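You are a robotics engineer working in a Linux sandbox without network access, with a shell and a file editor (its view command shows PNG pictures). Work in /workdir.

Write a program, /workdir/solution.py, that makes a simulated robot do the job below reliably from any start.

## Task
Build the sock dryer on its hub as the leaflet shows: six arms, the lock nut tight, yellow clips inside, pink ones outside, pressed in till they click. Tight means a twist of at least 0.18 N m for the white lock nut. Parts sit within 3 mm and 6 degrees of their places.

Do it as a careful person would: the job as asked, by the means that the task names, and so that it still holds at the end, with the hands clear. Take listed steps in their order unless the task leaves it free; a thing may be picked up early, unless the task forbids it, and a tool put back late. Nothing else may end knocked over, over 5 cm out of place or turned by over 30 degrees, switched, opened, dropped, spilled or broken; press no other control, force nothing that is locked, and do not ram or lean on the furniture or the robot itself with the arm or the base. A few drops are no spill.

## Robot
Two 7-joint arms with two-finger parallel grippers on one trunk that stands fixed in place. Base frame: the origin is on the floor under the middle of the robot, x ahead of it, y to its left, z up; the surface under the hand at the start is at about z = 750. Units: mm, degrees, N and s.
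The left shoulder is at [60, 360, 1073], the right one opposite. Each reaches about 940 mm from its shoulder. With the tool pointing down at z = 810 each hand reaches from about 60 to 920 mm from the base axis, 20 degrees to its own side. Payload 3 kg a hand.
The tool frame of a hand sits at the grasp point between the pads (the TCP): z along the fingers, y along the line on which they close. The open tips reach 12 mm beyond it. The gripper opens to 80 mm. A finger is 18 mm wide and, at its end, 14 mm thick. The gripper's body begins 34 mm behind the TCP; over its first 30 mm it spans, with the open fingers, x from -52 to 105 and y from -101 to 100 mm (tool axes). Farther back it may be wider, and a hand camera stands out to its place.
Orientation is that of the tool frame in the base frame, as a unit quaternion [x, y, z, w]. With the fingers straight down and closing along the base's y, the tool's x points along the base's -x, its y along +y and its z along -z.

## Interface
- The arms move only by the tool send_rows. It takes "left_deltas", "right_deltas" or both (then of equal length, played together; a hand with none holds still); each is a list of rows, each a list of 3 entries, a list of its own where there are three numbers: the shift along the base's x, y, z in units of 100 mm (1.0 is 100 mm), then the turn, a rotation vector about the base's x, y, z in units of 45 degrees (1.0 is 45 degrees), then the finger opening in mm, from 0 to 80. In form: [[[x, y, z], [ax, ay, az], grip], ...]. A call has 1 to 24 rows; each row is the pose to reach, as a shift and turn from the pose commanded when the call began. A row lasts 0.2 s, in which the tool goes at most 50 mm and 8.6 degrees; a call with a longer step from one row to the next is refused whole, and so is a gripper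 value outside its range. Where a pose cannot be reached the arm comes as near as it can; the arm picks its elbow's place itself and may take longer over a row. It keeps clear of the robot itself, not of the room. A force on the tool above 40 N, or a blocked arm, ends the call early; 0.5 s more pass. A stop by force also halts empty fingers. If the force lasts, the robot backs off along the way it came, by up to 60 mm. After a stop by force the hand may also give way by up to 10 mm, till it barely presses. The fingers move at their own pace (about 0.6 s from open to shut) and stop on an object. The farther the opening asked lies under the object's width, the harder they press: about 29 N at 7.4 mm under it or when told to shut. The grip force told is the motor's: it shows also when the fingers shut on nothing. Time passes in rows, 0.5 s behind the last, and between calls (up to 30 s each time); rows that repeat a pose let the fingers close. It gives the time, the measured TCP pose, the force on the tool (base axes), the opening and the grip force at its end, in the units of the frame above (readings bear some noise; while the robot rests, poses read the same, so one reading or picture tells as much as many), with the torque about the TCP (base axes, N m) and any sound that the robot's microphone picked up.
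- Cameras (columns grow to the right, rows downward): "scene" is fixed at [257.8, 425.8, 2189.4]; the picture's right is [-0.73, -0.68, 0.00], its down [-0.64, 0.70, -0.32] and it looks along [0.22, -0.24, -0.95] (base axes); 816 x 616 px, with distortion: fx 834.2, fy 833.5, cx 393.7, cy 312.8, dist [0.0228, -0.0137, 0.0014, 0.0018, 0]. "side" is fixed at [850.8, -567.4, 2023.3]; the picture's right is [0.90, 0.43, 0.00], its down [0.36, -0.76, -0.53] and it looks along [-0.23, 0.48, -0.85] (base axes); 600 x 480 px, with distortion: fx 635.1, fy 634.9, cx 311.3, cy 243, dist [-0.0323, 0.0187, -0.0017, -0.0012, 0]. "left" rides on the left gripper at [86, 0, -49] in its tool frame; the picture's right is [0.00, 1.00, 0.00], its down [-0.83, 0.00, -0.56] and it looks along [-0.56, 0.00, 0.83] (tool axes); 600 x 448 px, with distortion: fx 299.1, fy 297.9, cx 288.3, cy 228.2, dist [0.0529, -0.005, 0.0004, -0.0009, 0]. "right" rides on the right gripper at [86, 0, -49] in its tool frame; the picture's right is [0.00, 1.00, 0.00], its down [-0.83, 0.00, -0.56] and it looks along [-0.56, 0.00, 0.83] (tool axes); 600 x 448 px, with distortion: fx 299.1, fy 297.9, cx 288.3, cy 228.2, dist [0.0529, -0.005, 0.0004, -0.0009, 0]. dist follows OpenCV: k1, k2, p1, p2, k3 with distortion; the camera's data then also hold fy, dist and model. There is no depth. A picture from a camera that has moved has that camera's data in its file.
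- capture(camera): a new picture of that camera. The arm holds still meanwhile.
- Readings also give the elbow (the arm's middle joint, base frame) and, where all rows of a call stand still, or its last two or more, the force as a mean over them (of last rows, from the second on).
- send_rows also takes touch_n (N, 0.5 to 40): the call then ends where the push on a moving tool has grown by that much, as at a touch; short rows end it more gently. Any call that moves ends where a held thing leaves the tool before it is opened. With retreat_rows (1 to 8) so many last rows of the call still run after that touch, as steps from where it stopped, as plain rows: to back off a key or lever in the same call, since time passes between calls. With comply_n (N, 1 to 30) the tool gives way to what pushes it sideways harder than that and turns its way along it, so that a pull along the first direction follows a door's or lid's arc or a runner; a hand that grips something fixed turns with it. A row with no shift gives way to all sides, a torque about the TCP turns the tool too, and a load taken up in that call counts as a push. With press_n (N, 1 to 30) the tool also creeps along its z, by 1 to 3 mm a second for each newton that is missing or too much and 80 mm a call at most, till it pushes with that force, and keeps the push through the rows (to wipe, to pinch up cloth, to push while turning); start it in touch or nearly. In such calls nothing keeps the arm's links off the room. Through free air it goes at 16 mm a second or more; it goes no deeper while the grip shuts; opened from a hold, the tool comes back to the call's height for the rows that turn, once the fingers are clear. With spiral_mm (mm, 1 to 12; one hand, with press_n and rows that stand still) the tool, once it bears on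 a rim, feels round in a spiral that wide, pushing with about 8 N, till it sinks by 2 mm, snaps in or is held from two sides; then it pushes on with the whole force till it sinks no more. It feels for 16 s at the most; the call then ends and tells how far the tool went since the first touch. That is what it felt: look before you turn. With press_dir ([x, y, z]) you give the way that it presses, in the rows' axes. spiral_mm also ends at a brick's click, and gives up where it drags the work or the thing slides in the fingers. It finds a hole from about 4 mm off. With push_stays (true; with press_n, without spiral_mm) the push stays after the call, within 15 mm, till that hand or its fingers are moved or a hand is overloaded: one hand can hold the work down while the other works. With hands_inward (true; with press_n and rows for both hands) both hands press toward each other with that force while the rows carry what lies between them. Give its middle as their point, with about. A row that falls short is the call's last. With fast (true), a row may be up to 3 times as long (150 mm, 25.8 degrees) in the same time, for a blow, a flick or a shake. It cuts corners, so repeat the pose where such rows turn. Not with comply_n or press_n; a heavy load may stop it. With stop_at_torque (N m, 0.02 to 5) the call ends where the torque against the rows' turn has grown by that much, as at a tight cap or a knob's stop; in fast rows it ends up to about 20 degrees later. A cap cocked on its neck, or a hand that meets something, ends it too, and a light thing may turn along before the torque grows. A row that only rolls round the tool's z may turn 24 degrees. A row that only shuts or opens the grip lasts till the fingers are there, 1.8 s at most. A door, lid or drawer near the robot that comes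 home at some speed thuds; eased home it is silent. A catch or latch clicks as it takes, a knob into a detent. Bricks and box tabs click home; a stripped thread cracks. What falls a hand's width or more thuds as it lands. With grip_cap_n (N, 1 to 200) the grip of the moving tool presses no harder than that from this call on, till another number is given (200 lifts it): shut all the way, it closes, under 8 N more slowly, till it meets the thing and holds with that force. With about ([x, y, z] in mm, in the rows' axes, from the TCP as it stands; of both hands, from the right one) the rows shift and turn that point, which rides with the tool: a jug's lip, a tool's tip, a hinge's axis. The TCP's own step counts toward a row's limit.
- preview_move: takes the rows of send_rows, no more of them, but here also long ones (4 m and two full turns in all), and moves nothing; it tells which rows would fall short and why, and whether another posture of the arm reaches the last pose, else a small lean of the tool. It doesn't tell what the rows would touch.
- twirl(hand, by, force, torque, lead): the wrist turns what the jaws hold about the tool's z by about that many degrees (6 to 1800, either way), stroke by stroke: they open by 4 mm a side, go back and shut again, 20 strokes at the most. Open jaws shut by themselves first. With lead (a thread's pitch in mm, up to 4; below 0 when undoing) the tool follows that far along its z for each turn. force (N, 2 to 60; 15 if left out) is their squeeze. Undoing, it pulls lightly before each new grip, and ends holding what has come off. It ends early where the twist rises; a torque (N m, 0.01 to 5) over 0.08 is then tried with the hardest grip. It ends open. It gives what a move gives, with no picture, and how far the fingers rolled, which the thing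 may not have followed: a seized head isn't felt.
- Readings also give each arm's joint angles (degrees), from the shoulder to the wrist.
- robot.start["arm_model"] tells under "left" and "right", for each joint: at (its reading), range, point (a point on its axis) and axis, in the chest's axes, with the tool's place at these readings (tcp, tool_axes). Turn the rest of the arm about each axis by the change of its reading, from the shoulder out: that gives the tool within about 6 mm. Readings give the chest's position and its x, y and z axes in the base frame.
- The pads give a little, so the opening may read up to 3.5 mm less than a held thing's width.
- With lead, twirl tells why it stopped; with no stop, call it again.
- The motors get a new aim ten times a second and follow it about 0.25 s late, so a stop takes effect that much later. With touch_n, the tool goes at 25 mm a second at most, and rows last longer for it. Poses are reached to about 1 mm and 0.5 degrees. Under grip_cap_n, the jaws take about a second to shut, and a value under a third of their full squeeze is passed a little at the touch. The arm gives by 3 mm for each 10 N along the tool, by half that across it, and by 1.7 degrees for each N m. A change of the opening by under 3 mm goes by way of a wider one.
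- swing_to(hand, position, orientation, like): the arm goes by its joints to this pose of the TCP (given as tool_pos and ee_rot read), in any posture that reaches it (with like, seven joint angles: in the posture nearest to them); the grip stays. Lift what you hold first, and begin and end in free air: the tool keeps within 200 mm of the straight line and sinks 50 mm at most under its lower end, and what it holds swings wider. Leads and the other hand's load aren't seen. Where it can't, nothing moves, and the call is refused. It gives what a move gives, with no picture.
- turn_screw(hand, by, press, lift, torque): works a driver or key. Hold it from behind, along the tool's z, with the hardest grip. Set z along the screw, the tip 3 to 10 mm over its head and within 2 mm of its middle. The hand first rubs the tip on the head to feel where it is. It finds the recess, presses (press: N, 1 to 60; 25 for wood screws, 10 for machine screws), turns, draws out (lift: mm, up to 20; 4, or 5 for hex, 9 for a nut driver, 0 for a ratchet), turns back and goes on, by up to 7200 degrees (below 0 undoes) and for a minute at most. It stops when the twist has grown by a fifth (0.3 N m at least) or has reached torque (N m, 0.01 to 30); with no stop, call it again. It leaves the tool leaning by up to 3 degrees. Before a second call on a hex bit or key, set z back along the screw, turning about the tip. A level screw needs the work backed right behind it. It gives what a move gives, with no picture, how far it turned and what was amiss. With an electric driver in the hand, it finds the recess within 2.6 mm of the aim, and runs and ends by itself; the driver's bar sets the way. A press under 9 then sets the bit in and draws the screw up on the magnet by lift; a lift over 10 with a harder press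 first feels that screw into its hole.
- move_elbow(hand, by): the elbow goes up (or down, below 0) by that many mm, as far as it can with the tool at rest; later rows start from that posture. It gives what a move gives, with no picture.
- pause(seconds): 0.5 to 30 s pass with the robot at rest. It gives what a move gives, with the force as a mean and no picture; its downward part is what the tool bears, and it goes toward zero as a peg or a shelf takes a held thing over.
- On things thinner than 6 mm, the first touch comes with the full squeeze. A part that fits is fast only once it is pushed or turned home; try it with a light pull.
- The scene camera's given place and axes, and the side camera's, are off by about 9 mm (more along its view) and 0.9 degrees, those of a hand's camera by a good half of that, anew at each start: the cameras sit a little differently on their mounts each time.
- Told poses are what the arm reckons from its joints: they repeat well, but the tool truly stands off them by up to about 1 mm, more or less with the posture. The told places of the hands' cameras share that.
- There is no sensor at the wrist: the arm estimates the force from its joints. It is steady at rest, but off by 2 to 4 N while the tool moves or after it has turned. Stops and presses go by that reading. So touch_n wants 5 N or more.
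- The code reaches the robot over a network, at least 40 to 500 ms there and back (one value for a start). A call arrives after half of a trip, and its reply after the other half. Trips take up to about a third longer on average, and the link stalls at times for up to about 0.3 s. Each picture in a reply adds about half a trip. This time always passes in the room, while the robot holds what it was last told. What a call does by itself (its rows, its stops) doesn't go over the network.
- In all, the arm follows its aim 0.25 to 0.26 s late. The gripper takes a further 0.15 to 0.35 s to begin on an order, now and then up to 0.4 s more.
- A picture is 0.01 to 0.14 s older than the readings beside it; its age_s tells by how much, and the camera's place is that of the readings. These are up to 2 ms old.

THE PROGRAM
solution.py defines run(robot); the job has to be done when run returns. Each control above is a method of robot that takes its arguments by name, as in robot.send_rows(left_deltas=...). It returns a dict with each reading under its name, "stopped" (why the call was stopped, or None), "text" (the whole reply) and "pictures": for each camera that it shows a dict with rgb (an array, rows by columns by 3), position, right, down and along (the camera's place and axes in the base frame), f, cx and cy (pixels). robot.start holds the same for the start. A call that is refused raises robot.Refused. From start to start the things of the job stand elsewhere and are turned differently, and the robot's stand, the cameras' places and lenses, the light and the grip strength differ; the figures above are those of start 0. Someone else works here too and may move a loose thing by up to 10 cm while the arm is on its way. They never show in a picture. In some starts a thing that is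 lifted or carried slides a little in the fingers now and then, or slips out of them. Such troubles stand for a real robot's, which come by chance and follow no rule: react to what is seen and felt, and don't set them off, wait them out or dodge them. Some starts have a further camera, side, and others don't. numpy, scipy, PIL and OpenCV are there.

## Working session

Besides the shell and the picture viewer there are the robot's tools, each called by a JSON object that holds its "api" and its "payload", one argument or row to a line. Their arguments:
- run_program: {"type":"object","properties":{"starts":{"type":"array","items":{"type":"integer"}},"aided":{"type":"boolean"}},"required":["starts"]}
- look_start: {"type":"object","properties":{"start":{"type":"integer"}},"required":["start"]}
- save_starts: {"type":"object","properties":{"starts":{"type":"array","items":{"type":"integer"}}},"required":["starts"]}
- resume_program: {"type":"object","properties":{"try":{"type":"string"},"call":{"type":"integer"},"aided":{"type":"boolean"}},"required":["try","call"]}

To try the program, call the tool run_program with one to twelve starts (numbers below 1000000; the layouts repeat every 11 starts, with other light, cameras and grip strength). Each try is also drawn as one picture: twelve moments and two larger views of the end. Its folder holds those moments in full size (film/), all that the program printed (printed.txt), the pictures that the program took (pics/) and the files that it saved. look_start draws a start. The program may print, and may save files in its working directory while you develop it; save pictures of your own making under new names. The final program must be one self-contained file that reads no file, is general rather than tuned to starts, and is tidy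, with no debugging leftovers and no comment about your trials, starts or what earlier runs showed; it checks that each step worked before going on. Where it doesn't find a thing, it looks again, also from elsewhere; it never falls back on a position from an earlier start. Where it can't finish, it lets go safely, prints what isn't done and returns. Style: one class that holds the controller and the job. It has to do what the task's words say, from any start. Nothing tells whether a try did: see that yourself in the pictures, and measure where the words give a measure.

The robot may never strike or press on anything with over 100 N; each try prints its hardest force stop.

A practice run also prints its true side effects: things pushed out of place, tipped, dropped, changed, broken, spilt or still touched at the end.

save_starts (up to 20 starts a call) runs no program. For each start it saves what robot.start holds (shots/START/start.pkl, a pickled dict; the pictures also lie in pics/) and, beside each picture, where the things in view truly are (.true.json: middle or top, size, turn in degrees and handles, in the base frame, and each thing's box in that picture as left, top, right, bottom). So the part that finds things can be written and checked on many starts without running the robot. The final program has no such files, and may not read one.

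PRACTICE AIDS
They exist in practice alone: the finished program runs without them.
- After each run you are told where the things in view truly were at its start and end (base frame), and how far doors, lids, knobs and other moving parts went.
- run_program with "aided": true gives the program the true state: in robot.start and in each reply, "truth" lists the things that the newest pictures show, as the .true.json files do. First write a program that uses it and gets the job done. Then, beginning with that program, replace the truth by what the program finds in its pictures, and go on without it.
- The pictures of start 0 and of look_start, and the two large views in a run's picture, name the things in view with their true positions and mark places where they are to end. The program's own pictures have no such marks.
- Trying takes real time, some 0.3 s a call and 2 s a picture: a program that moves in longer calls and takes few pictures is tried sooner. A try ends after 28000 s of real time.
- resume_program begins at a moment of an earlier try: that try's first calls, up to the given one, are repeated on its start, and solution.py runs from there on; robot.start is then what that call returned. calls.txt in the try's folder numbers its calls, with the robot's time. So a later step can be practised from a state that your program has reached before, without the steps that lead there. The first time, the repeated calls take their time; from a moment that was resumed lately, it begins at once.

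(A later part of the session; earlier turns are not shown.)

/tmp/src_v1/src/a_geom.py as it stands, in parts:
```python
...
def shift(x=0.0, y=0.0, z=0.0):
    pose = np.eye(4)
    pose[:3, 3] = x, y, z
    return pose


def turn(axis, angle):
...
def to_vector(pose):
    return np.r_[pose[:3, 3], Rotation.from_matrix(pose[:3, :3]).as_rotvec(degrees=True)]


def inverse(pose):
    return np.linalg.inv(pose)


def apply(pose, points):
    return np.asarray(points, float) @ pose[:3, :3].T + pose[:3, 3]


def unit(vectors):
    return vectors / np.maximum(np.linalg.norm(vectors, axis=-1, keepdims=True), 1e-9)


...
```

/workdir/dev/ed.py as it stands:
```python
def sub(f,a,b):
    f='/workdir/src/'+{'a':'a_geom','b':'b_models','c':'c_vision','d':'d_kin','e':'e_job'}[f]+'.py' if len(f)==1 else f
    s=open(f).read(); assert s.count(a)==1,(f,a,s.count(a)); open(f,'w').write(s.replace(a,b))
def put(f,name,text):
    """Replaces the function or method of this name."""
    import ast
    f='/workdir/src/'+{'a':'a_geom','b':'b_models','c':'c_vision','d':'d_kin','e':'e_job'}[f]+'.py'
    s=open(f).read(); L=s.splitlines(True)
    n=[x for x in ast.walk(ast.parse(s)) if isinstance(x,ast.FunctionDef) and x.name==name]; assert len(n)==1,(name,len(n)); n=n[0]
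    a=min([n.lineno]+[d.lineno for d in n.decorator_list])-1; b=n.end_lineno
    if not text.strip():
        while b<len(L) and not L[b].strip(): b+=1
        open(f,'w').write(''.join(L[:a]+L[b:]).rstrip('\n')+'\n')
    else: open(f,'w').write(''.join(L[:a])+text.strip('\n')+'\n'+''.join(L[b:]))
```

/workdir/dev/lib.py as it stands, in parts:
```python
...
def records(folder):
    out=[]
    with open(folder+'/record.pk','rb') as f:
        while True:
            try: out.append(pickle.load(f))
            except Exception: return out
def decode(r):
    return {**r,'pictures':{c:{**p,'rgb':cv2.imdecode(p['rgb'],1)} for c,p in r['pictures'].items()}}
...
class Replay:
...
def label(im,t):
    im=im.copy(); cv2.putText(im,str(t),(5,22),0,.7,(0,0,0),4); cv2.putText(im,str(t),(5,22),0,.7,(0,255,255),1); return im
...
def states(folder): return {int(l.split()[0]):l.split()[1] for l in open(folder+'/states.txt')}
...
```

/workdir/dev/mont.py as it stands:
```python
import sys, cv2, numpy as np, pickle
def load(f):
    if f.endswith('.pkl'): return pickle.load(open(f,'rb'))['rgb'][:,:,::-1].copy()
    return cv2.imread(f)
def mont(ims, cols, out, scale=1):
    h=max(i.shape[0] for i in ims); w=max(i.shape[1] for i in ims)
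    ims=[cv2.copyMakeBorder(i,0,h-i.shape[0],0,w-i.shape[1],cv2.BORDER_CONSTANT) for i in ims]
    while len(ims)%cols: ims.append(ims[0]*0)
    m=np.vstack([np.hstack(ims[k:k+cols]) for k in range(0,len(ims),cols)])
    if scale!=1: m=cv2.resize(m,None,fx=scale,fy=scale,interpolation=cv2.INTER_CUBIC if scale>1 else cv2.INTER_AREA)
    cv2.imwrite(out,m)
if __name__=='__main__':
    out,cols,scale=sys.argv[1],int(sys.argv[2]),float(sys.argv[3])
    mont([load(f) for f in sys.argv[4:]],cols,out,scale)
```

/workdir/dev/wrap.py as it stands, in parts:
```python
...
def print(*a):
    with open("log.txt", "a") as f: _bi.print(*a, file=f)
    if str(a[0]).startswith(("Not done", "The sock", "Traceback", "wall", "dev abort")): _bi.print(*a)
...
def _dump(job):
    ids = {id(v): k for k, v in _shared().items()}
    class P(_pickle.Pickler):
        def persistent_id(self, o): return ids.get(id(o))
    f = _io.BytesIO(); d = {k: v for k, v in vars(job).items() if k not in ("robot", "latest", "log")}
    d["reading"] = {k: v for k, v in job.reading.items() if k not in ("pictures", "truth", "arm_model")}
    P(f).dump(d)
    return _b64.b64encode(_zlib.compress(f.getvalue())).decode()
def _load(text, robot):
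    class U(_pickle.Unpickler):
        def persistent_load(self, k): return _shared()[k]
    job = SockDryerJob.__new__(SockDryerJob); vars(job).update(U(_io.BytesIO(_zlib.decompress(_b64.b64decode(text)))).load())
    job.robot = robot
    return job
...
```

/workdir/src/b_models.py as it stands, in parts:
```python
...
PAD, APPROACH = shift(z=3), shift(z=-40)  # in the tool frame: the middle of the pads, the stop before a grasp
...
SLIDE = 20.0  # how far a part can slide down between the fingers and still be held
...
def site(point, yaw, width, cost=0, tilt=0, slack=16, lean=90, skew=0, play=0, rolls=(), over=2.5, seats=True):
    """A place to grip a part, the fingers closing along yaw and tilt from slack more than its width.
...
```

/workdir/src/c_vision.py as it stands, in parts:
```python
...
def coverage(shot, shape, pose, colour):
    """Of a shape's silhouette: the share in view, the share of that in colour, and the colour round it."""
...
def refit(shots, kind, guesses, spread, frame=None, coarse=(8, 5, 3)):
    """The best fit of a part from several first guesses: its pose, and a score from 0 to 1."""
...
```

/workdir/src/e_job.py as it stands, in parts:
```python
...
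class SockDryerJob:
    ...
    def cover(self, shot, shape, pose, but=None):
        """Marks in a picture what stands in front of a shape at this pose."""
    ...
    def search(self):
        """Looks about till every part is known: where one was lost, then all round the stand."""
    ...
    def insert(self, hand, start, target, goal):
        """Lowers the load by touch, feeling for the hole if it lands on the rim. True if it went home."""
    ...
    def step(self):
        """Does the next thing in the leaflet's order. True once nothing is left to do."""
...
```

View /workdir/v/a.png

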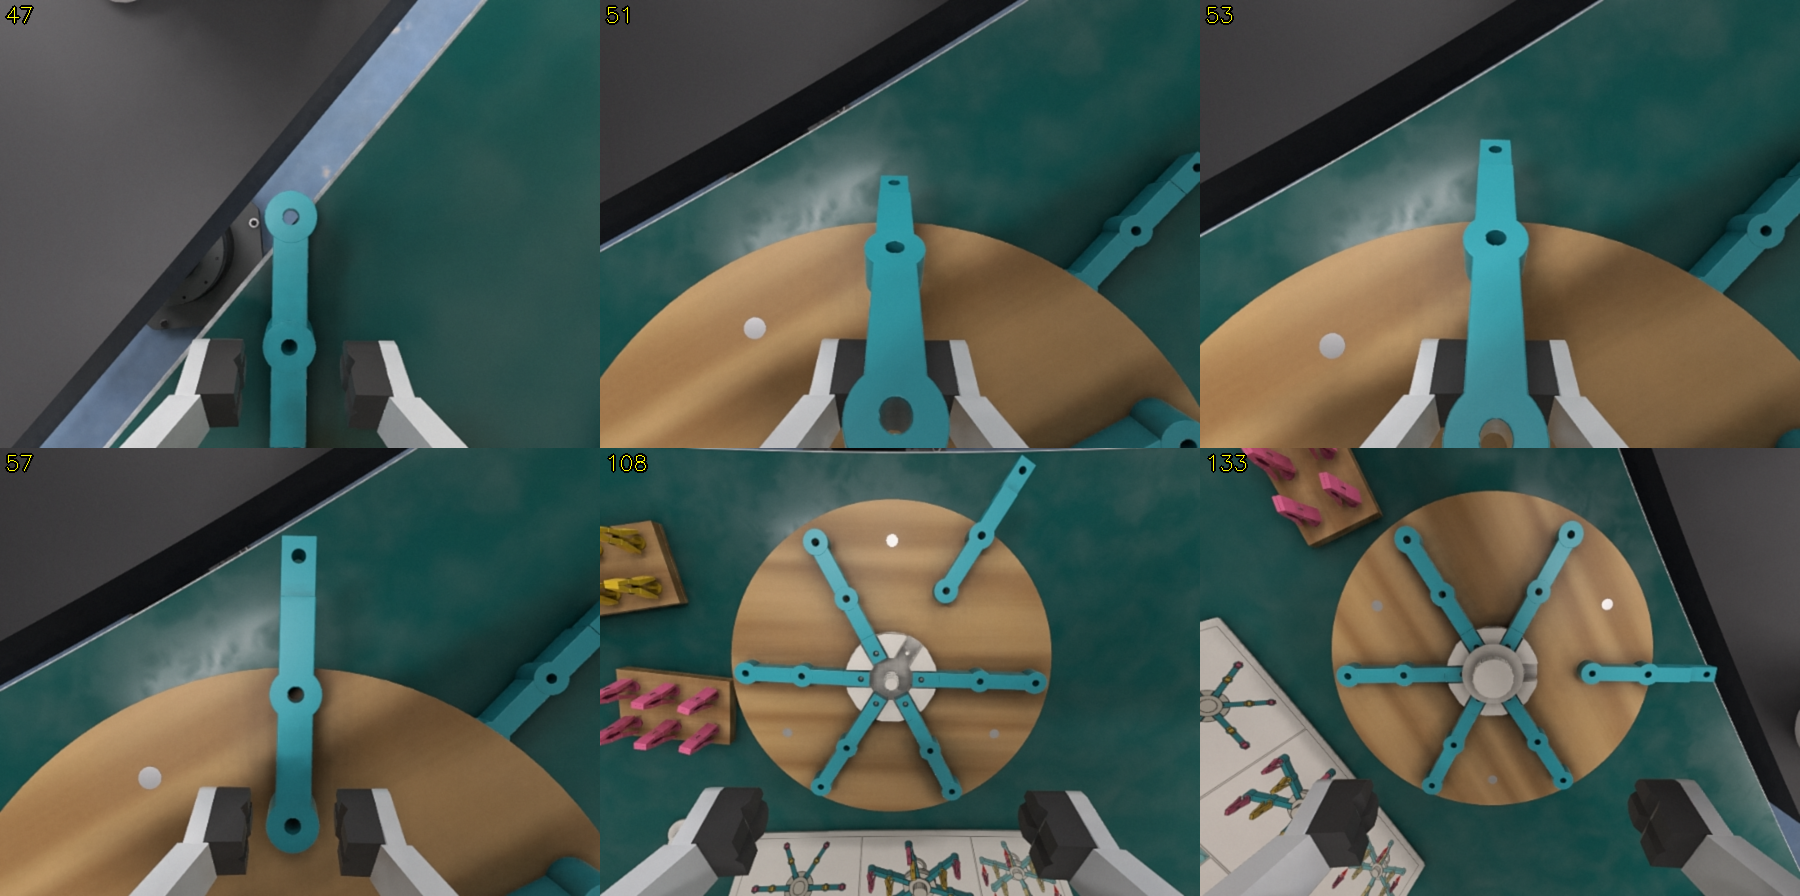

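```bash
cd /workdir && cat > dev/t35.py <<'E'
import glob,re,numpy as np,collections
L=collections.defaultdict(list); S=collections.defaultdict(list)
for f in sorted(glob.glob('runs/0*/log.txt')):
    run=f.split('/')[1]
    if int(run[:3])<12: continue
    kind=None
    for l in open(f):
        m=re.search(r'PICK (arm|lock nut|yellow clip|pink clip)',l)
        if m: kind=m.group(1).split()[-1]
        m=re.search(r'\[(\d+) .*load .* score ([-\d.]+) merit ([-\d.]+) ([-\d.]+)',l)
        if m: L[kind].append((float(m.group(2)),float(m.group(4)),run,int(m.group(1))))
        m=re.search(r'\[(\d+) .*seen (arm|yellow clip|pink clip) .* score ([-\d.]+) view ([-\d.]+) col ([-\d.]+)',l)
        if m: S[m.group(2).split()[-1]].append((float(m.group(3)),float(m.group(4)),float(m.group(5)),run,int(m.group(1))))
for k,v in L.items():
    print('load',k,len(v),np.percentile([x[0] for x in v],[1,5,50])); print('  ',sorted(v)[:14])
for k,v in S.items():
    v=[x for x in v if x[1]>0.6 and x[3]!='039_start84']
    print('seen',k,len(v),np.percentile([x[0] for x in v],[0.2,1,5,50]),np.percentile([x[2] for x in v],[0.2,1,5,50])); print('  ',sorted(v)[:12]); print('  ',sorted(v,key=lambda x:x[2])[:12])
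E
python3 dev/t35.py; sed -n 46,152p src/b_models.py
```

```text
load arm 725 [0.41 0.57 0.77]
   [(0.15, 0.19, '039_start90', 111), (0.16, -0.2, '039_start84', 53), (0.27, 0.05, '039_start84', 51), (0.29, 0.29, '039_start88', 85), (0.31, 0.35, '022_start35', 120), (0.39, 0.43, '016_start44', 48), (0.41, 0.45, '016_start57', 104), (0.41, 0.45, '032_start1080', 112), (0.41, 0.45, '039_start88', 91), (0.41, 0.45, '039_start90', 113), (0.44, 0.44, '039_start88', 89), (0.45, 0.45, '016_start46', 104), (0.46, 0.46, '013_start24', 102), (0.46, 0.46, '039_start88', 87)]
load nut 180 [0.2558 0.56   0.71  ]
   [(0.22, -0.21, '013_start27', 100), (0.24, 0.25, '038_start1066', 132), (0.26, 0.24, '015_start38', 137), (0.31, 0.0, '022_start38', 111), (0.33, 0.15, '019_start60', 104), (0.36, -0.06, '039_start82', 134), (0.38, 0.04, '039_start82', 136), (0.39, -0.16, '016_start49', 101), (0.56, 0.38, '013_start29', 117), (0.56, 0.53, '022_start33', 161), (0.56, 0.58, '022_start33', 163), (0.57, 0.41, '013_start25', 102), (0.58, 0.4, '016_start53', 139), (0.59, 0.31, '038_start1066', 130)]
load clip 1604 [0.37 0.52 0.79]
   [(0.18, 0.13, '012_start9', 295), (0.2, -0.06, '013_start18', 286), (0.2, 0.16, '022_start37', 275), (0.26, 0.3, '039_start88', 226), (0.28, -0.08, '022_start42', 372), (0.28, 0.19, '034_start78', 303), (0.29, -0.08, '022_start42', 379), (0.3, -0.04, '022_start42', 359), (0.32, 0.18, '034_start78', 301), (0.33, -0.11, '022_start42', 357), (0.33, -0.04, '022_start42', 381), (0.34, -0.03, '022_start42', 374), (0.34, 0.28, '032_start78', 226), (0.34, 0.38, '022_start41', 288)]
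seen arm 3818 [0.02 0.04 0.63 0.77] [0.17634 0.2417  0.87    0.94   ]
   [(0.01, 0.62, 0.15, '034_start78', 414), (0.01, 0.63, 0.13, '034_start78', 407), (0.01, 0.71, 0.12, '034_start78', 409), (0.01, 0.76, 0.05, '034_start78', 16), (0.02, 0.61, 0.2, '034_start78', 391), (0.02, 0.62, 0.19, '034_start78', 398), (0.02, 0.72, 0.18, '034_start78', 402), (0.02, 0.72, 0.19, '034_start78', 469), (0.02, 0.72, 0.2, '034_start78', 462), (0.02, 0.72, 0.22, '034_start78', 379), (0.02, 0.73, 0.15, '034_start78', 416), (0.02, 0.73, 0.22, '034_start78', 393)]
   [(0.01, 0.76, 0.05, '034_start78', 16), (0.01, 0.71, 0.12, '034_start78', 409), (0.01, 0.63, 0.13, '034_start78', 407), (0.01, 0.62, 0.15, '034_start78', 414), (0.02, 0.73, 0.15, '034_start78', 416), (0.04, 0.62, 0.16, '034_start78', 301), (0.03, 0.67, 0.17, '034_start78', 294), (0.02, 0.75, 0.17, '034_start78', 400), (0.03, 0.75, 0.18, '034_start78', 303), (0.02, 0.72, 0.18, '034_start78', 402), (0.04, 0.74, 0.19, '034_start78', 289), (0.04, 0.73, 0.19, '034_start78', 296)]
seen clip 4044 [0.33086 0.41    0.52    0.71   ] [0.44   0.48   0.6715 0.87  ]
   [(0.14, 1.0, 0.44, '034_start78', 184), (0.27, 1.0, 0.74, '015_start34', 246), (0.28, 1.0, 0.42, '013_start26', 217), (0.28, 1.0, 0.45, '019_start62', 347), (0.3, 1.0, 0.46, '012_start6', 229), (0.31, 1.0, 0.34, '039_start81', 247), (0.31, 1.0, 0.4, '019_start62', 251), (0.32, 1.0, 0.45, '038_start1057', 215), (0.33, 1.0, 0.46, '019_start62', 245), (0.34, 1.0, 0.47, '038_start1073', 309), (0.35, 1.0, 0.44, '019_start62', 353), (0.35, 1.0, 0.46, '039_start82', 360)]
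   [(0.31, 1.0, 0.34, '039_start81', 247), (0.31, 1.0, 0.4, '019_start62', 251), (0.28, 1.0, 0.42, '013_start26', 217), (0.38, 1.0, 0.42, '019_start60', 296), (0.37, 1.0, 0.43, '016_start51', 221), (0.35, 1.0, 0.44, '019_start62', 353), (0.37, 1.0, 0.44, '019_start62', 359), (0.38, 1.0, 0.44, '019_start65', 220), (0.14, 1.0, 0.44, '034_start78', 184), (0.36, 1.0, 0.44, '039_start82', 390), (0.28, 1.0, 0.45, '019_start62', 347), (0.36, 1.0, 0.45, '019_start62', 365)]
    return make_shape(solids, [(apply(turn("z", 60 * k), ring(1.45, 13, 29, 8)), 1) for k in range(6)], 3.0)


def arm_shape():
    """The origin is under the inner hole; x points to the outer end."""
    solids = [box((-64, -39), (-7, 7), (3.9, ROOT_TOP)), box((-39, 52), (-7, 7), (0, ARM_TOP)),
              drum(10.45, 0, ARM_TOP), drum(10.45, 0, ARM_TOP, 52)]
    holes = [(2.8, 3.9, ROOT_TOP, -56), (3.2, 0, ARM_TOP, 0), (3.2, 0, ARM_TOP, 52)]
    return make_shape(solids, [(ring(radius, z, x, 16), side) for radius, low, high, x in holes
                               for z, side in ((low, -1), (high, 1))])


def clip_shape():
    """The origin is under the collar, the peg points down and the tails spread along x."""
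    def slab(outline):
        return np.array([(x, y, z) for x, z in outline for y in (-6, 6)], float)

    tail = ((11.4, 7.5), (8.4, 7.5), (1, 28), (1, 29.5), (6.6, 29.5))
    solids = [slab([(side * x, z) for x, z in tail]) for side in (1, -1)]
    solids += [slab([(side * x, z) for x, z in ((6.6, 29.5), (6, 41.5), (3.4, 54)) for side in (1, -1)]),
               drum(6.5, 0, 2, sides=20), drum(1.8, 2, 29.5, sides=12),
               np.vstack([drum(2.9, 3 - PEG_LENGTH, 0, sides=12), ring(1.8, -PEG_LENGTH, sides=12)])]
    return make_shape(solids, spacing=1.5)


def leaflet_face(across, up):
    """Points on the leaflet's sloping face. The origin is the middle of its foot."""
    return np.array([(0.47 * b, a, 0.883 * b) for a in across for b in up])


def patch(half, z, spacing):
    steps = np.arange(-half, half + 0.1, spacing)
    return box(steps, steps, [z])


def hand_boxes(opening):
    """Lower and upper corners, in the tool frame, of boxes round the fingers (six) and the hand."""
    finger = np.array([[(-9, 0, -6), (9, 14, 12)], [(-10, 8, -16), (10, 21, -6)], [(-11, 12, -34), (11, 26, -16)]])
    finger = finger + [0, opening / 2, 0]
    body = [[(-22, -102, -112), (22, 101, -34)], [(-52, -16, -82), (-22, 16, -49)],
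            [(68, -16, -84), (106, 16, -49)], [(22, -6, -98), (75, 6, -68)], [(-46, -46, -260), (46, 46, -108)]]
    return np.concatenate([finger, np.sort(finger * [1, -1, 1], axis=1), body])


def site(point, yaw, width, cost=0, tilt=0, slack=16, lean=90, skew=0, play=0, rolls=(), over=2.5, seats=True):
    """A place to grip a part, the fingers closing along yaw and tilt from slack more than its width.

    The hand may lean by up to lean, and come in askew by up to skew, or rolled; shutting it then turns the part, all
    but the play. The fingertips stay over what the part lies on. seats tells whether it can be mounted from this grip.
    """
    return SimpleNamespace(point=point, axis=(turn("z", yaw) @ turn("y", tilt))[:3, 0], width=width, cost=cost,
                           slack=slack, lean=lean, skew=skew, play=play, rolls=rolls, over=over, seats=seats)


HUB = hub_shape()
JIG = hub_shape(drum(JIG_RADIUS, -JIG_THICKNESS, 0, sides=96))
STAND = make_shape([drum(JIG_RADIUS, -JIG_THICKNESS, 0)], spacing=20.0)
LEG_TOPS = np.array([turn("z", angle) @ shift(125) for angle in (30, 150, 270)])
LEGS = make_shape([apply(top, drum(radius, -JIG_HEIGHT, high)) for top in LEG_TOPS
                   for radius, high in ((8.5, -JIG_THICKNESS), (22, 3 - JIG_HEIGHT))], spacing=5.0)
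CLIP = clip_shape()
LEAFLET = make_shape([np.vstack([box((0, 180), (-211, 211), [0]), leaflet_face((-211, 211), [304])])], spacing=8.0)
NUT = make_shape([drum(29, 0, 3.2, sides=48), drum(17.9, 3.2, 20.2, sides=36)])
ARM_SITES = [site((-24, 0, 11.7), 90, 14, skew=45), site((26, 0, 11.7), 90, 14, cost=15, skew=30),
             site((-50, 0, 11.7), 90, 14, cost=25, skew=20, seats=False),
             site((0, 0, 11.7), 90, 21, cost=30, skew=45, play=15, seats=False),
             site((52, 0, 11.7), 90, 21, cost=35, skew=20, play=15, seats=False),
             site((-0.8, 0, 8), 0, 126.5, seats=False)]
ARM_SITES += [site((along, 0, ARM_TOP / 2), 0, ARM_TOP, cost=20, tilt=90, skew=skew, seats=False)
              for along, skew in ((-24, 45), (0, 45), (26, 30), (52, 0))]
# Across its taper (yaw 0) a clip needs the flat of the pads, or it is squeezed out.
CLIP_SITES = [site((0, 0, 38 + higher), yaw, width, cost + 3 * higher, slack=10, lean=90 if yaw else 37, play=play)
              for higher in (0, 5)
              for yaw, width, cost, play in ((90, 12, 0, 0), (0, 13, 15, 0), (43, 17.5, 35, 5), (137, 17.5, 35, 5))]
CLIP_SITES += [site((0, 0, 14), 90, 12, cost=20, skew=20, seats=False), site((0, 0, 8), 0, 22.8, cost=20, seats=False),
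               site((0, 0, 30), 90, 12, cost=30, skew=45, seats=False),
               site((0, 0, 35), 0, 13.5, cost=30, lean=37, skew=38, seats=False),
               site((0, 0, 22.5), 0, 63, cost=50, tilt=90, skew=10, play=10, slack=12, seats=False)]
NUT_SITES = [site((0, 0, 15), yaw, 36, rolls=(-12, -7, 7, 12), over=3.5) for yaw in range(0, 180, 15)]
NUT_SITES += [site((0, 0, 1.6), yaw, 58, cost=40, seats=False) for yaw in range(0, 180, 15)]
CLIP_TRAITS = dict(shape=CLIP, count=6, stands=RACK_TOP, middle=(0, 0, 27), size=(12, 12), yaws=(0, 60, 120),
                   sites=CLIP_SITES, alike=(0, 180), hover=17.0,
                   lies=[np.eye(4), turn("x", 90), turn("y", 99), turn("x", 180)])
KINDS = {
    "arm": SimpleNamespace(name="arm", shape=arm_shape(), colour="teal", count=6, stands=0.0, middle=(-1, 0, 8),
                           size=(126, 15), yaws=(0, 180), sites=ARM_SITES, alike=(0,), hover=20.0,
                           lies=[turn("x", roll) for roll in (0, 90, 180, 270)]),
    "nut": SimpleNamespace(name="lock nut", shape=NUT, colour="white", count=1, stands=0.0, middle=(0, 0, 8),
                           size=(50, 50), yaws=(0,), alike=range(0, 360, 30), hover=14.0,
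                           sites=NUT_SITES, lies=[turn("x", roll) for roll in (0, 123, 180)]),
    "yellow": SimpleNamespace(name="yellow clip", colour="yellow", **CLIP_TRAITS),
    "pink": SimpleNamespace(name="pink clip", colour="pink", **CLIP_TRAITS),
}


def make_seats():
    """The places of the parts in the leaflet's order, each relative to the hub or to the arm on another seat."""
    def seat(name, local, base=None):
        return SimpleNamespace(kind=KINDS[name], local=local, base=base, part=None, final=True, cost=0.0, swings=0)

    arms = [seat("arm", turn("z", angle) @ shift(ARM_RADIUS)) for angle in range(0, 360, 60)]
    clips = [seat(name, shift(along, 0, ARM_TOP), arm) for name, along in HOLE_AT.items() for arm in arms]
    return arms + [seat("nut", shift(z=STUD_TOP))] + clips


def swung(pose, angle):
    """An arm's pose, turned about its pin."""
```

```bash
cd /workdir && sed -i "s/x\[3\]!='039_start84'/x[3] not in ('039_start84','034_start78')/" dev/t35.py && python3 dev/t35.py | grep -A2 "seen arm"; cat > dev/show.py <<'E'
"""show.py cols scale RUN:CALL ... -> v/a.png"""
exec(open('/workdir/dev/lib.py').read())
ims=[]; cache={}
for a in sys.argv[3:]:
    run,i=a.split(':'); R=cache.setdefault(run,None) or records('runs/'+run); cache[run]=R
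    p=list(decode(R[int(i)][2])['pictures'].values())[0]['rgb']; ims.append(label(cv2.resize(p[:,:,::-1],(600,448)),a))
mont(ims,int(sys.argv[1]),'v/a.png',float(sys.argv[2]))
E
ls runs/022_start35/record.pk runs/016_start44/record.pk; python3 dev/show.py 4 0.75 039_start90:111 039_start90:113 039_start88:85 039_start88:91 022_start35:120 032_start1080:112 038_start1066:132 039_start82:134 022_start38:111 022_start37:275 039_start88:226 022_start42:372
```

```text
seen arm 3730 [0.31458 0.6029  0.65    0.77   ] [0.84 0.86 0.88 0.94]
   [(0.11, 0.72, 0.21, '037_start78', 4), (0.12, 0.68, 0.25, '035_start78', 4), (0.13, 0.71, 0.25, '036_start78', 4), (0.15, 0.69, 0.87, '015_start35', 375), (0.23, 0.7, 0.89, '015_start35', 280), (0.27, 0.79, 0.89, '015_start35', 289), (0.28, 0.69, 0.9, '022_start39', 251), (0.31, 0.73, 0.91, '015_start35', 287), (0.32, 0.74, 0.93, '015_start35', 274), (0.34, 1.0, 0.91, '032_start1054', 71), (0.36, 1.0, 0.9, '038_start1066', 108), (0.4, 0.74, 0.93, '016_start54', 217)]
   [(0.11, 0.72, 0.21, '037_start78', 4), (0.12, 0.68, 0.25, '035_start78', 4), (0.13, 0.71, 0.25, '036_start78', 4), (0.75, 0.67, 0.82, '038_start1108', 281), (0.77, 0.68, 0.83, '013_start27', 231), (0.63, 0.62, 0.83, '039_start81', 254), (0.78, 0.64, 0.84, '013_start31', 214), (0.77, 0.65, 0.84, '015_start38', 226), (0.78, 0.65, 0.84, '016_start47', 211), (0.77, 0.69, 0.84, '019_start65', 220), (0.76, 0.63, 0.84, '038_start1108', 287), (0.77, 0.65, 0.85, '012_start4', 271)]
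runs/016_start44/record.pk
runs/022_start35/record.pk
```

View /workdir/v/a.png

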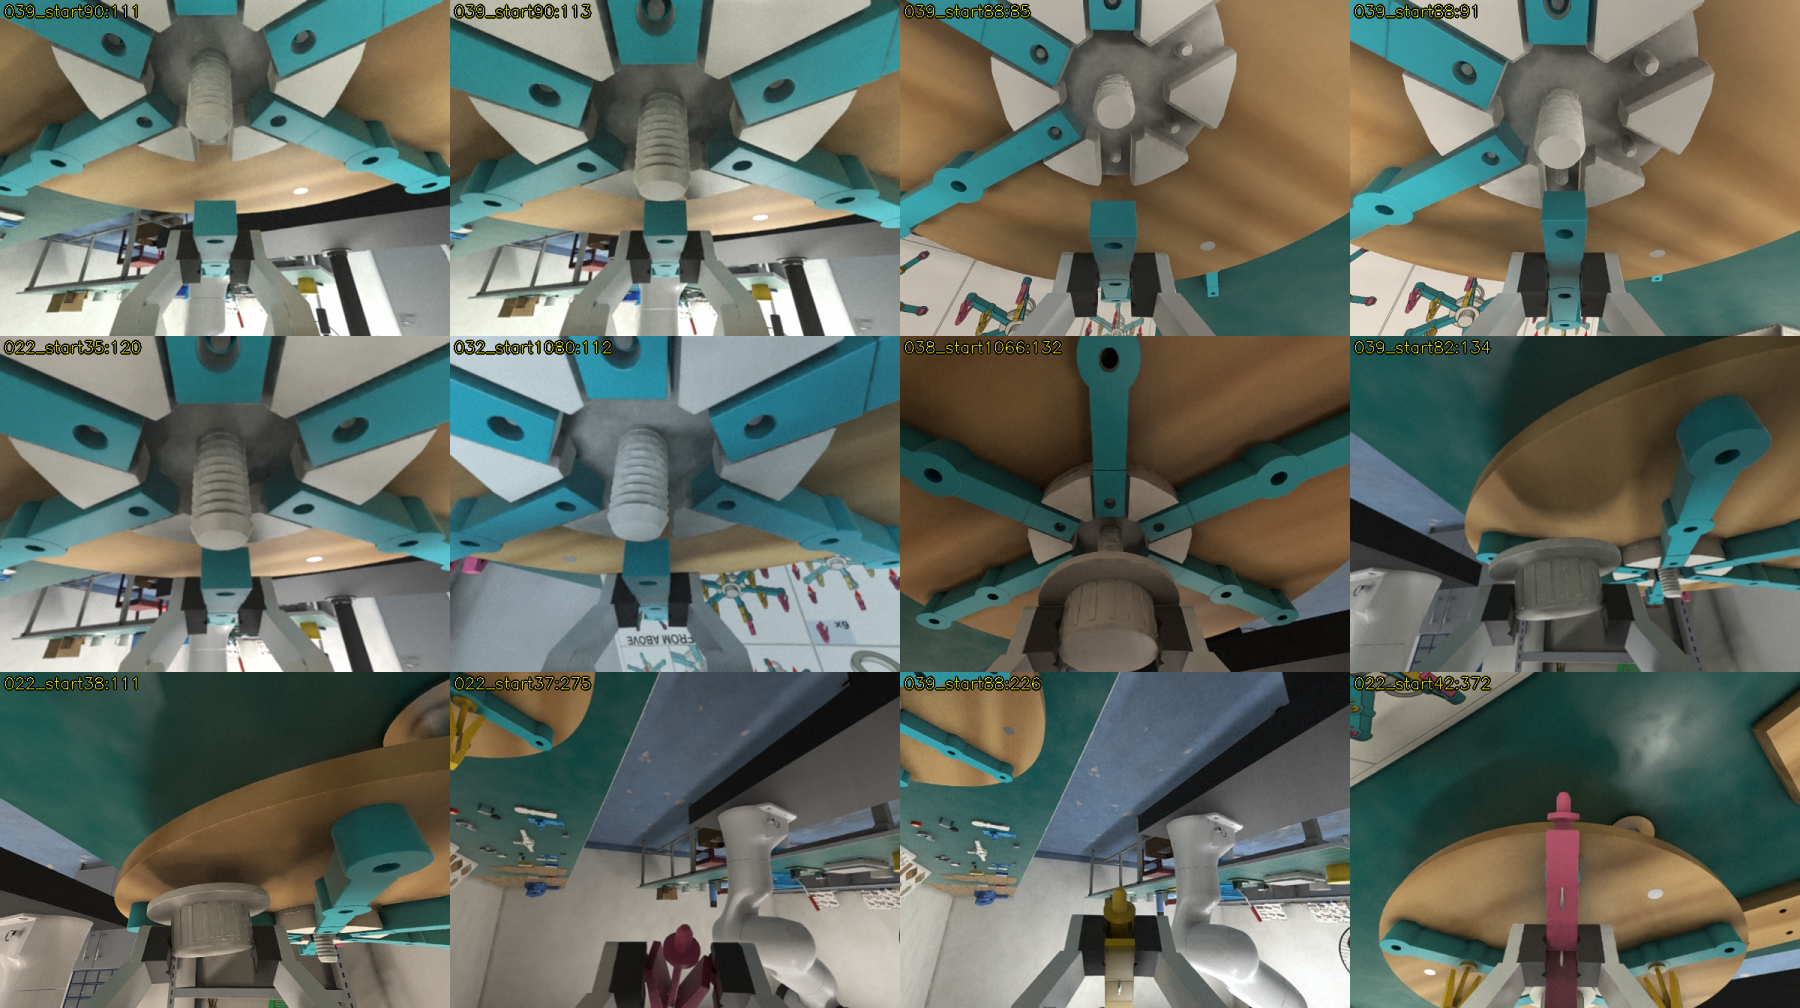

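```bash
cd /workdir && grep -n "def see_load" -A32 src/e_job.py; grep -n "def see_mounted" -A24 src/e_job.py; grep -n "^def refit" -B32 -A26 src/c_vision.py; nproc; cat dev/mkstate.py
```

```text
734:    def see_load(self, hand, shot):
735-        """Finds how the part truly sits between the fingers."""
736-        part, frame = hand.load, shot.tool @ PAD
737-        kind, held = part.kind, inverse(PAD) @ part.hold
738-        self.cover(shot, kind.shape, frame @ held, part)
739-        spread = (2, 0.3, 2, 0.3, 4, 8 if part.grasp.site.play else 0.3)
740-        slides = [shift(z=-6), shift(z=6), shift(-6), shift(6), turn("y", -10), turn("y", 10)]
741-        slides += [shift(*-drop * frame[2, :3] * [1, 0, 1]) for drop in (0.6 * SLIDE, SLIDE)]
742-        slides += [turn("z", angle) for angle in (-12, 12) if part.grasp.site.play]
743-
744-        def judge(pose, coarse=()):
745-            pose, score = refit([shot], kind, [pose], spread, frame, coarse)
746-            return score - coverage(shot, kind.shape, pose, kind.colour)[2], score, pose
747-
748-        merit, score, pose = judge(frame @ held)
749-        first = merit  #DEV
750-        if score < 0.8:
751-            rough = max((judge(frame @ slide @ held, (16, 8, 4)) for slide in slides), key=lambda found: found[0])[2]
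752-            foot = shift(*(rough - frame)[:3, 3]) @ frame
753-            polished = [judge(foot @ turn("y", angle) @ inverse(foot) @ rough) for angle in (-4, 0, 4)]
754-            merit, score, pose = max([(merit + 0.04, score, pose)] + polished, key=lambda found: found[0])
755-        self.log("  load", to_vector(inverse(frame) @ pose @ inverse(held)), "score", score, "merit", first, merit)  #DEV
756-        if score > 0.45:
757-            part.hold = inverse(shot.tool) @ pose
758-        part.pose = shot.tool @ part.hold
759-
760-    def see_goal(self, shot, goal):
761-        """Where the picture shows a goal: a seat moves with the hub or the arm that it is on."""
762-        if not goal.final:
763-            return goal.pose
764-        if goal.base:
765-            self.see_mounted(shot, goal.base)
766-        else:
689:    def see_mounted(self, shot, seat):
690-        """Follows a mounted arm with its clips, or a mounted clip; notices if it is gone."""
691-        part, kind = seat.part, seat.kind
692-        self.cover(shot, kind.shape, part.pose, part)
693-        if seat.base:
694-            pose, score = refit([shot], kind, [part.pose], SNUG, coarse=(5,))
695-        else:
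696-            guesses = [swung(self.hub @ seat.local, angle) for angle in (0, -2, 2)] + [part.pose]
697-            pose, score = refit([shot], kind, guesses, SNUG, guesses[0] @ shift(PIN_RADIUS - ARM_RADIUS), coarse=())
698-        in_view, coloured, _ = coverage(shot, kind.shape, pose, kind.colour)
699-        self.log("  seen", kind.name, to_vector(inverse(self.hub @ seat.local if not seat.base else self.seat_pose(seat)) @ pose)[[0, 1, 2, 5]], "score", score, "view", in_view, "col", coloured)  #DEV
700-        clamped = self.tight and not seat.base
701-        if in_view > 0.6 and coloured < (0.15 if seat.base else 0.4) and not clamped:
702-            self.forget(part)
703-            raise RuntimeError(f"the {kind.name} does not sit in its place")
704-        if in_view > 0.15 and score > 0.5:
705-            for other in self.seats:
706-                if other.base is seat and other.part:
707-                    other.part.pose = pose @ inverse(part.pose) @ other.part.pose
708-            part.pose = pose
709-
710-    def see_nut(self, shot, nut):
711-        """Finds how high the nut is on the stud. Tells whether it is seen there."""
712-        self.cover(shot, NUT, nut.pose, nut)
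713-        guesses = [self.hub @ shift(z=z) for z in np.arange(ARM_TOP, STUD_TOP + 1, 1.5)]
299-    return best[1]
300-
301-
302-def told_mount(tools, cameras):
303-    """Where the robot reckons the camera on the hand, and by how much its told places stand off that."""
304-    tools, cameras = np.array(tools), np.array(cameras)
305-    terms = np.vstack([np.c_[tool[:3, :3], np.eye(3)] for tool in tools] + [0.2 * np.eye(6)[3:]])
306-    solution = np.linalg.lstsq(terms, np.r_[(cameras - tools)[:, :3, 3].ravel(), 0, 0, 0], rcond=None)[0]
307-    mount = shift(*solution[:3])
308-    mount[:3, :3] = Rotation.from_matrix((inverse(tools) @ cameras)[:, :3, :3]).mean().as_matrix()
309-    return mount, solution[3:]
310-
311-
312-def true_mount(found, correction, jig):
313-    """The camera's offset from its told pose, and the stand's pose, from edges found in several pictures."""
314-    def posed(vector):
315-        for each, sag in zip(found, vector[12:].reshape(-1, 3)):
316-            each.shot.pose = shift(*sag) @ correction @ each.shot.told @ from_vector(vector[:6])
317-        return jig @ from_vector(vector[6:12])
318-
319-    def residuals(vector):
320-        pose = posed(vector)
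321-        return np.concatenate([misfit(each, pose) for each in found])
322-
323-    spread = [5, 5, 5, 0.6, 0.6, 0.6, 30, 30, 0.1, 0.02, 0.02, 10] + [0.06] * 3 * len(found)
324-    guess = np.zeros(len(spread))
325-    for scale in (30, 1, 0.6):
326-        guess = improve(residuals, np.concatenate([each.weight for each in found]), guess, spread, scale, 3)
327-        found = [match_edges(each.shot, JIG, posed(guess), 2) for each in found]
328-    return from_vector(guess[:6]), jig @ shift(*guess[6:9]) @ turn("z", guess[11])
329-
330-
331:def refit(shots, kind, guesses, spread, frame=None, coarse=(8, 5, 3)):
332-    """The best fit of a part from several first guesses: its pose, and a score from 0 to 1."""
333-    best = guesses[0], 0.0
334-    for guess in guesses:
335-        about = shift(*apply(guess, kind.middle)) if frame is None else frame
336-        pose, agreement = fit(shots, kind.shape, guess, about, spread, kind.colour, coarse, (2, 2))
337-        in_view, coloured, _ = np.transpose([coverage(shot, kind.shape, pose, kind.colour) for shot in shots])
338-        score = agreement * np.average(coloured, weights=in_view + 1e-6)
339-        if score > best[1]:
340-            best = pose, score
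341-    return best
342-
343-
344-def guess_lies(shots, evidence, kind, point, count=16):
345-    """The poses near a point that best suit each picture's evidence for a part, all turned differently."""
346-    def backing(points):
347-        return sum(sample(image, project(shot, points)) for shot, image in zip(shots, evidence))
348-
349-    places = point + box(*[np.arange(-60, 61, 5)] * 2, np.arange(-9, 52, 5))
350-    places = places[np.argsort(-backing(places))[:600]]
351-    points = (kind.shape.cloud - kind.middle)[::len(kind.shape.cloud) // 40]
352-    slopes = [np.eye(4)] + [turn(axis, angle) for axis, angle in product("xy", (-25, 25))]
353-    turns, scores = [], []
354-    for lie, slope, yaw in product(kind.lies, slopes, range(0, 360, 12)):
355-        turns.append(turn("z", yaw) @ slope @ lie)
356-        scores.append(backing(places[:, None] + apply(turns[-1], points)).mean(1) + slope[2, 2])
357-    turns, scores = np.array(turns), np.array(scores)
2
"""mkstate.py RUN CALL: writes dev/x_go.py, which goes on from that checkpoint"""
import sys
S={int(l.split()[0]):l.split()[1] for l in open(sys.argv[1]+'/states.txt')}
open('/workdir/dev/x_go.py','w').write('''
def _run(robot):
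    job = _load(%r, robot); job.reading = {**job.reading, **robot.start}
    job.build()
'''%S[int(sys.argv[2])])
```

```bash
cd /workdir && cat > dev/t36.py <<'E'
"""Collects the inputs of see_load at given calls by replaying from the checkpoint before."""
exec(open('/workdir/dev/lib.py').read())
import re
out=[]
for run in sorted(glob.glob('runs/03[89]_start*')):
    want=[int(m.group(1)) for l in open(run+'/log.txt') if (m:=re.search(r'\[(\d+) .*load .* score ([-\d.]+) merit',l)) and float(m.group(2))<0.52]
    if run.endswith('84'): want=[w for w in want if w<200]
    if not want: continue
    S={int(l.split()[0]):l.split()[1] for l in open(run+'/states.txt')}
    rob=Replay(run)
    for c0 in sorted({max(c for c in S if c<w) for w in want}):
        rob.count=c0; job=_load(S[c0],rob); job.log=lambda *a:None; job.checkpoint=lambda:None
        orig=job.see_load
        def spy(hand,shot):
            if rob.count in want: out.append((run,rob.count,_dump_job(),hand.name,shot))
            orig(hand,shot)
        def _dump_job():
            keep={k:vars(job).pop(k) for k in ('see_load','checkpoint')}; t=_dump(job); vars(job).update(keep); return t
        job.see_load=spy
        try: job.step()
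        except (End,RuntimeError) as e: print(run,c0,e)
    print(run,want,len(out),flush=True)
pickle.dump(out,open('dev/loads.pk','wb'))
E
timeout 560 python3 dev/t36.py; ls -la dev/loads.pk
```

```text
runs/038_start1057 [159, 161] 2
runs/038_start1066 [132] 3
runs/038_start1108 [135] 4
runs/038_start78 [97] 5
runs/039_start82 [134, 136, 285, 287, 297, 299, 310, 312] 13
runs/039_start84 [51, 53] 15
runs/039_start86 [110] 16
runs/039_start88 79 the arm sits in the fingers otherwise than planned
runs/039_start88 [48, 85, 87, 89, 91, 226] 22
runs/039_start90 [111, 113] 24
runs/039_start91 [209] 25
-rw-r--r-- 1 agent agent 269137077 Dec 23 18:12 dev/loads.pk
```

```bash
cd /workdir && python3 - <<'E'
import sys; sys.path.insert(0,'dev')
from ed import *
put('e','see_load','''
    def see_load(self, hand, shot):
        """Finds how the part truly sits between the fingers: as gripped, slid a little, or swung round."""
        part, frame = hand.load, shot.tool @ PAD
        kind, held = part.kind, inverse(PAD) @ part.hold
        self.cover(shot, kind.shape, frame @ held, part)
        spread = (2, 0.3, 2, 0.3, 4, 8 if part.grasp.site.play else 0.3)
        slides = [shift(z=-6), shift(z=6), shift(-6), shift(6), turn("y", -10), turn("y", 10)]
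        slides += [shift(*-drop * frame[2, :3] * [1, 0, 1]) for drop in (0.6 * SLIDE, SLIDE)]
        slides += [turn("z", angle) for angle in (-12, 12) if part.grasp.site.play]
        outward = unit(apply(held, kind.middle) * [1, 0, 1])
        swings = [turn("y", angle) @ shift(*out * outward) for angle, out in product(range(0, 360, 15), (0, SLIDE / 2))]

        def judge(pose, coarse=()):
            pose, score = refit([shot], kind, [pose], spread, frame, coarse)
            return score - coverage(shot, kind.shape, pose, kind.colour)[2], score, pose

        merit, score, pose = judge(frame @ held)
        first = merit  #DEV
        for changes, enough, margin in ((slides, 0.8, 0.04), (swings, 0.45, 0.3)):
            if score < enough:
                rough = max((judge(frame @ change @ held, (16, 8, 4)) for change in changes), key=itemgetter(0))[2]
                foot = shift(*(rough - frame)[:3, 3]) @ frame
                best = max((judge(foot @ turn("y", angle) @ inverse(foot) @ rough) for angle in (-4, 0, 4)),
                           key=itemgetter(0))
                if changes is swings: self.log("  SWUNG?", to_vector(inverse(frame) @ best[2] @ inverse(held)), best[0], best[1], "against", merit, score)  #DEV
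                if best[0] > merit + margin:
                    merit, score, pose = best
        self.log("  load", to_vector(inverse(frame) @ pose @ inverse(held)), "score", score, "merit", first, merit)  #DEV
        if score > 0.45:
            part.hold = inverse(shot.tool) @ pose
        part.pose = shot.tool @ part.hold
''')
E
sed -n 1,30p src/a_geom.py; grep -n "key=lambda" src/*.py | cut -c1-170
```

```text
"""Builds the sock dryer on its hub: six arms, the lock nut, six yellow clips, six pink clips.

Lengths are in mm and angles in degrees. A pose is a 4 x 4 matrix in the base frame. Every part is a
union of convex solids, which serves both to fit it to pictures and to keep the hands clear of it.
"""
from contextlib import suppress
from itertools import product
from types import SimpleNamespace

import cv2
import numpy as np
from scipy.optimize import linear_sum_assignment
from scipy.spatial import ConvexHull, cKDTree
from scipy.spatial.transform import Rotation


# ---------------------------------------------------------------- poses

def shift(x=0.0, y=0.0, z=0.0):
    pose = np.eye(4)
    pose[:3, 3] = x, y, z
    return pose


def turn(axis, angle):
    i, j = {"x": (1, 2), "y": (2, 0), "z": (0, 1)}[axis]
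    pose = np.eye(4)
    pose[i, i] = pose[j, j] = np.cos(np.radians(angle))
    pose[j, i] = np.sin(np.radians(angle))
    pose[i, j] = -pose[j, i]
src/c_vision.py:287:    return [place for _, place in sorted(places, key=lambda each: -each[0])]
src/c_vision.py:298:        best = max(best, (agreement, pose), key=lambda found: found[0])
src/e_job.py:288:            chosen.append(max(views, key=lambda view: min(
src/e_job.py:291:        for _, _, pose in sorted(chosen, key=lambda view: view[1][6]):
src/e_job.py:354:        for part in sorted(self.loose(), key=lambda part: np.linalg.norm(part.pose[:3, 3] - eye)):
src/e_job.py:367:                              key=lambda found: found[1])
src/e_job.py:417:        for pose, _ in sorted(doubtful, key=lambda find: -find[1]):
src/e_job.py:460:            pose, score = max(fits, key=lambda found: found[1])
src/e_job.py:482:        _, hand, pose = min(views, key=lambda view: view[0])
src/e_job.py:551:        return sorted(picks, key=lambda pick: pick.cost)
src/e_job.py:578:        return sorted(plans, key=lambda plan: plan.cost)
src/e_job.py:606:            return min(easy, key=lambda plan: plan.cost - 2 * plan.effort)
src/e_job.py:611:            return min(plans, key=lambda plan: plan.cost)
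src/e_job.py:620:        for grasp in sorted(options, key=lambda grasp: grasp.cost)[:10]:
src/e_job.py:684:                              key=lambda found: found[1])
src/e_job.py:715:                              key=lambda found: found[1])
src/e_job.py:725:        part.pose = min((part.pose @ turn("z", yaw) for yaw in kind.alike), key=lambda pose: gap(pose, before)[1])
src/e_job.py:782:        _, hand, pose = min(views, key=lambda view: view[0])
src/e_job.py:1037:                           key=lambda pick: pick.cost)
src/e_job.py:1050:        _, hand, start, end, after, part = min(options, key=lambda option: option[0])
src/e_job.py:1096:        plan = min(plans, key=lambda plan: plan.cost)
src/e_job.py:1108:        for hand in sorted(self.hands, key=lambda hand: hand is not first):
```

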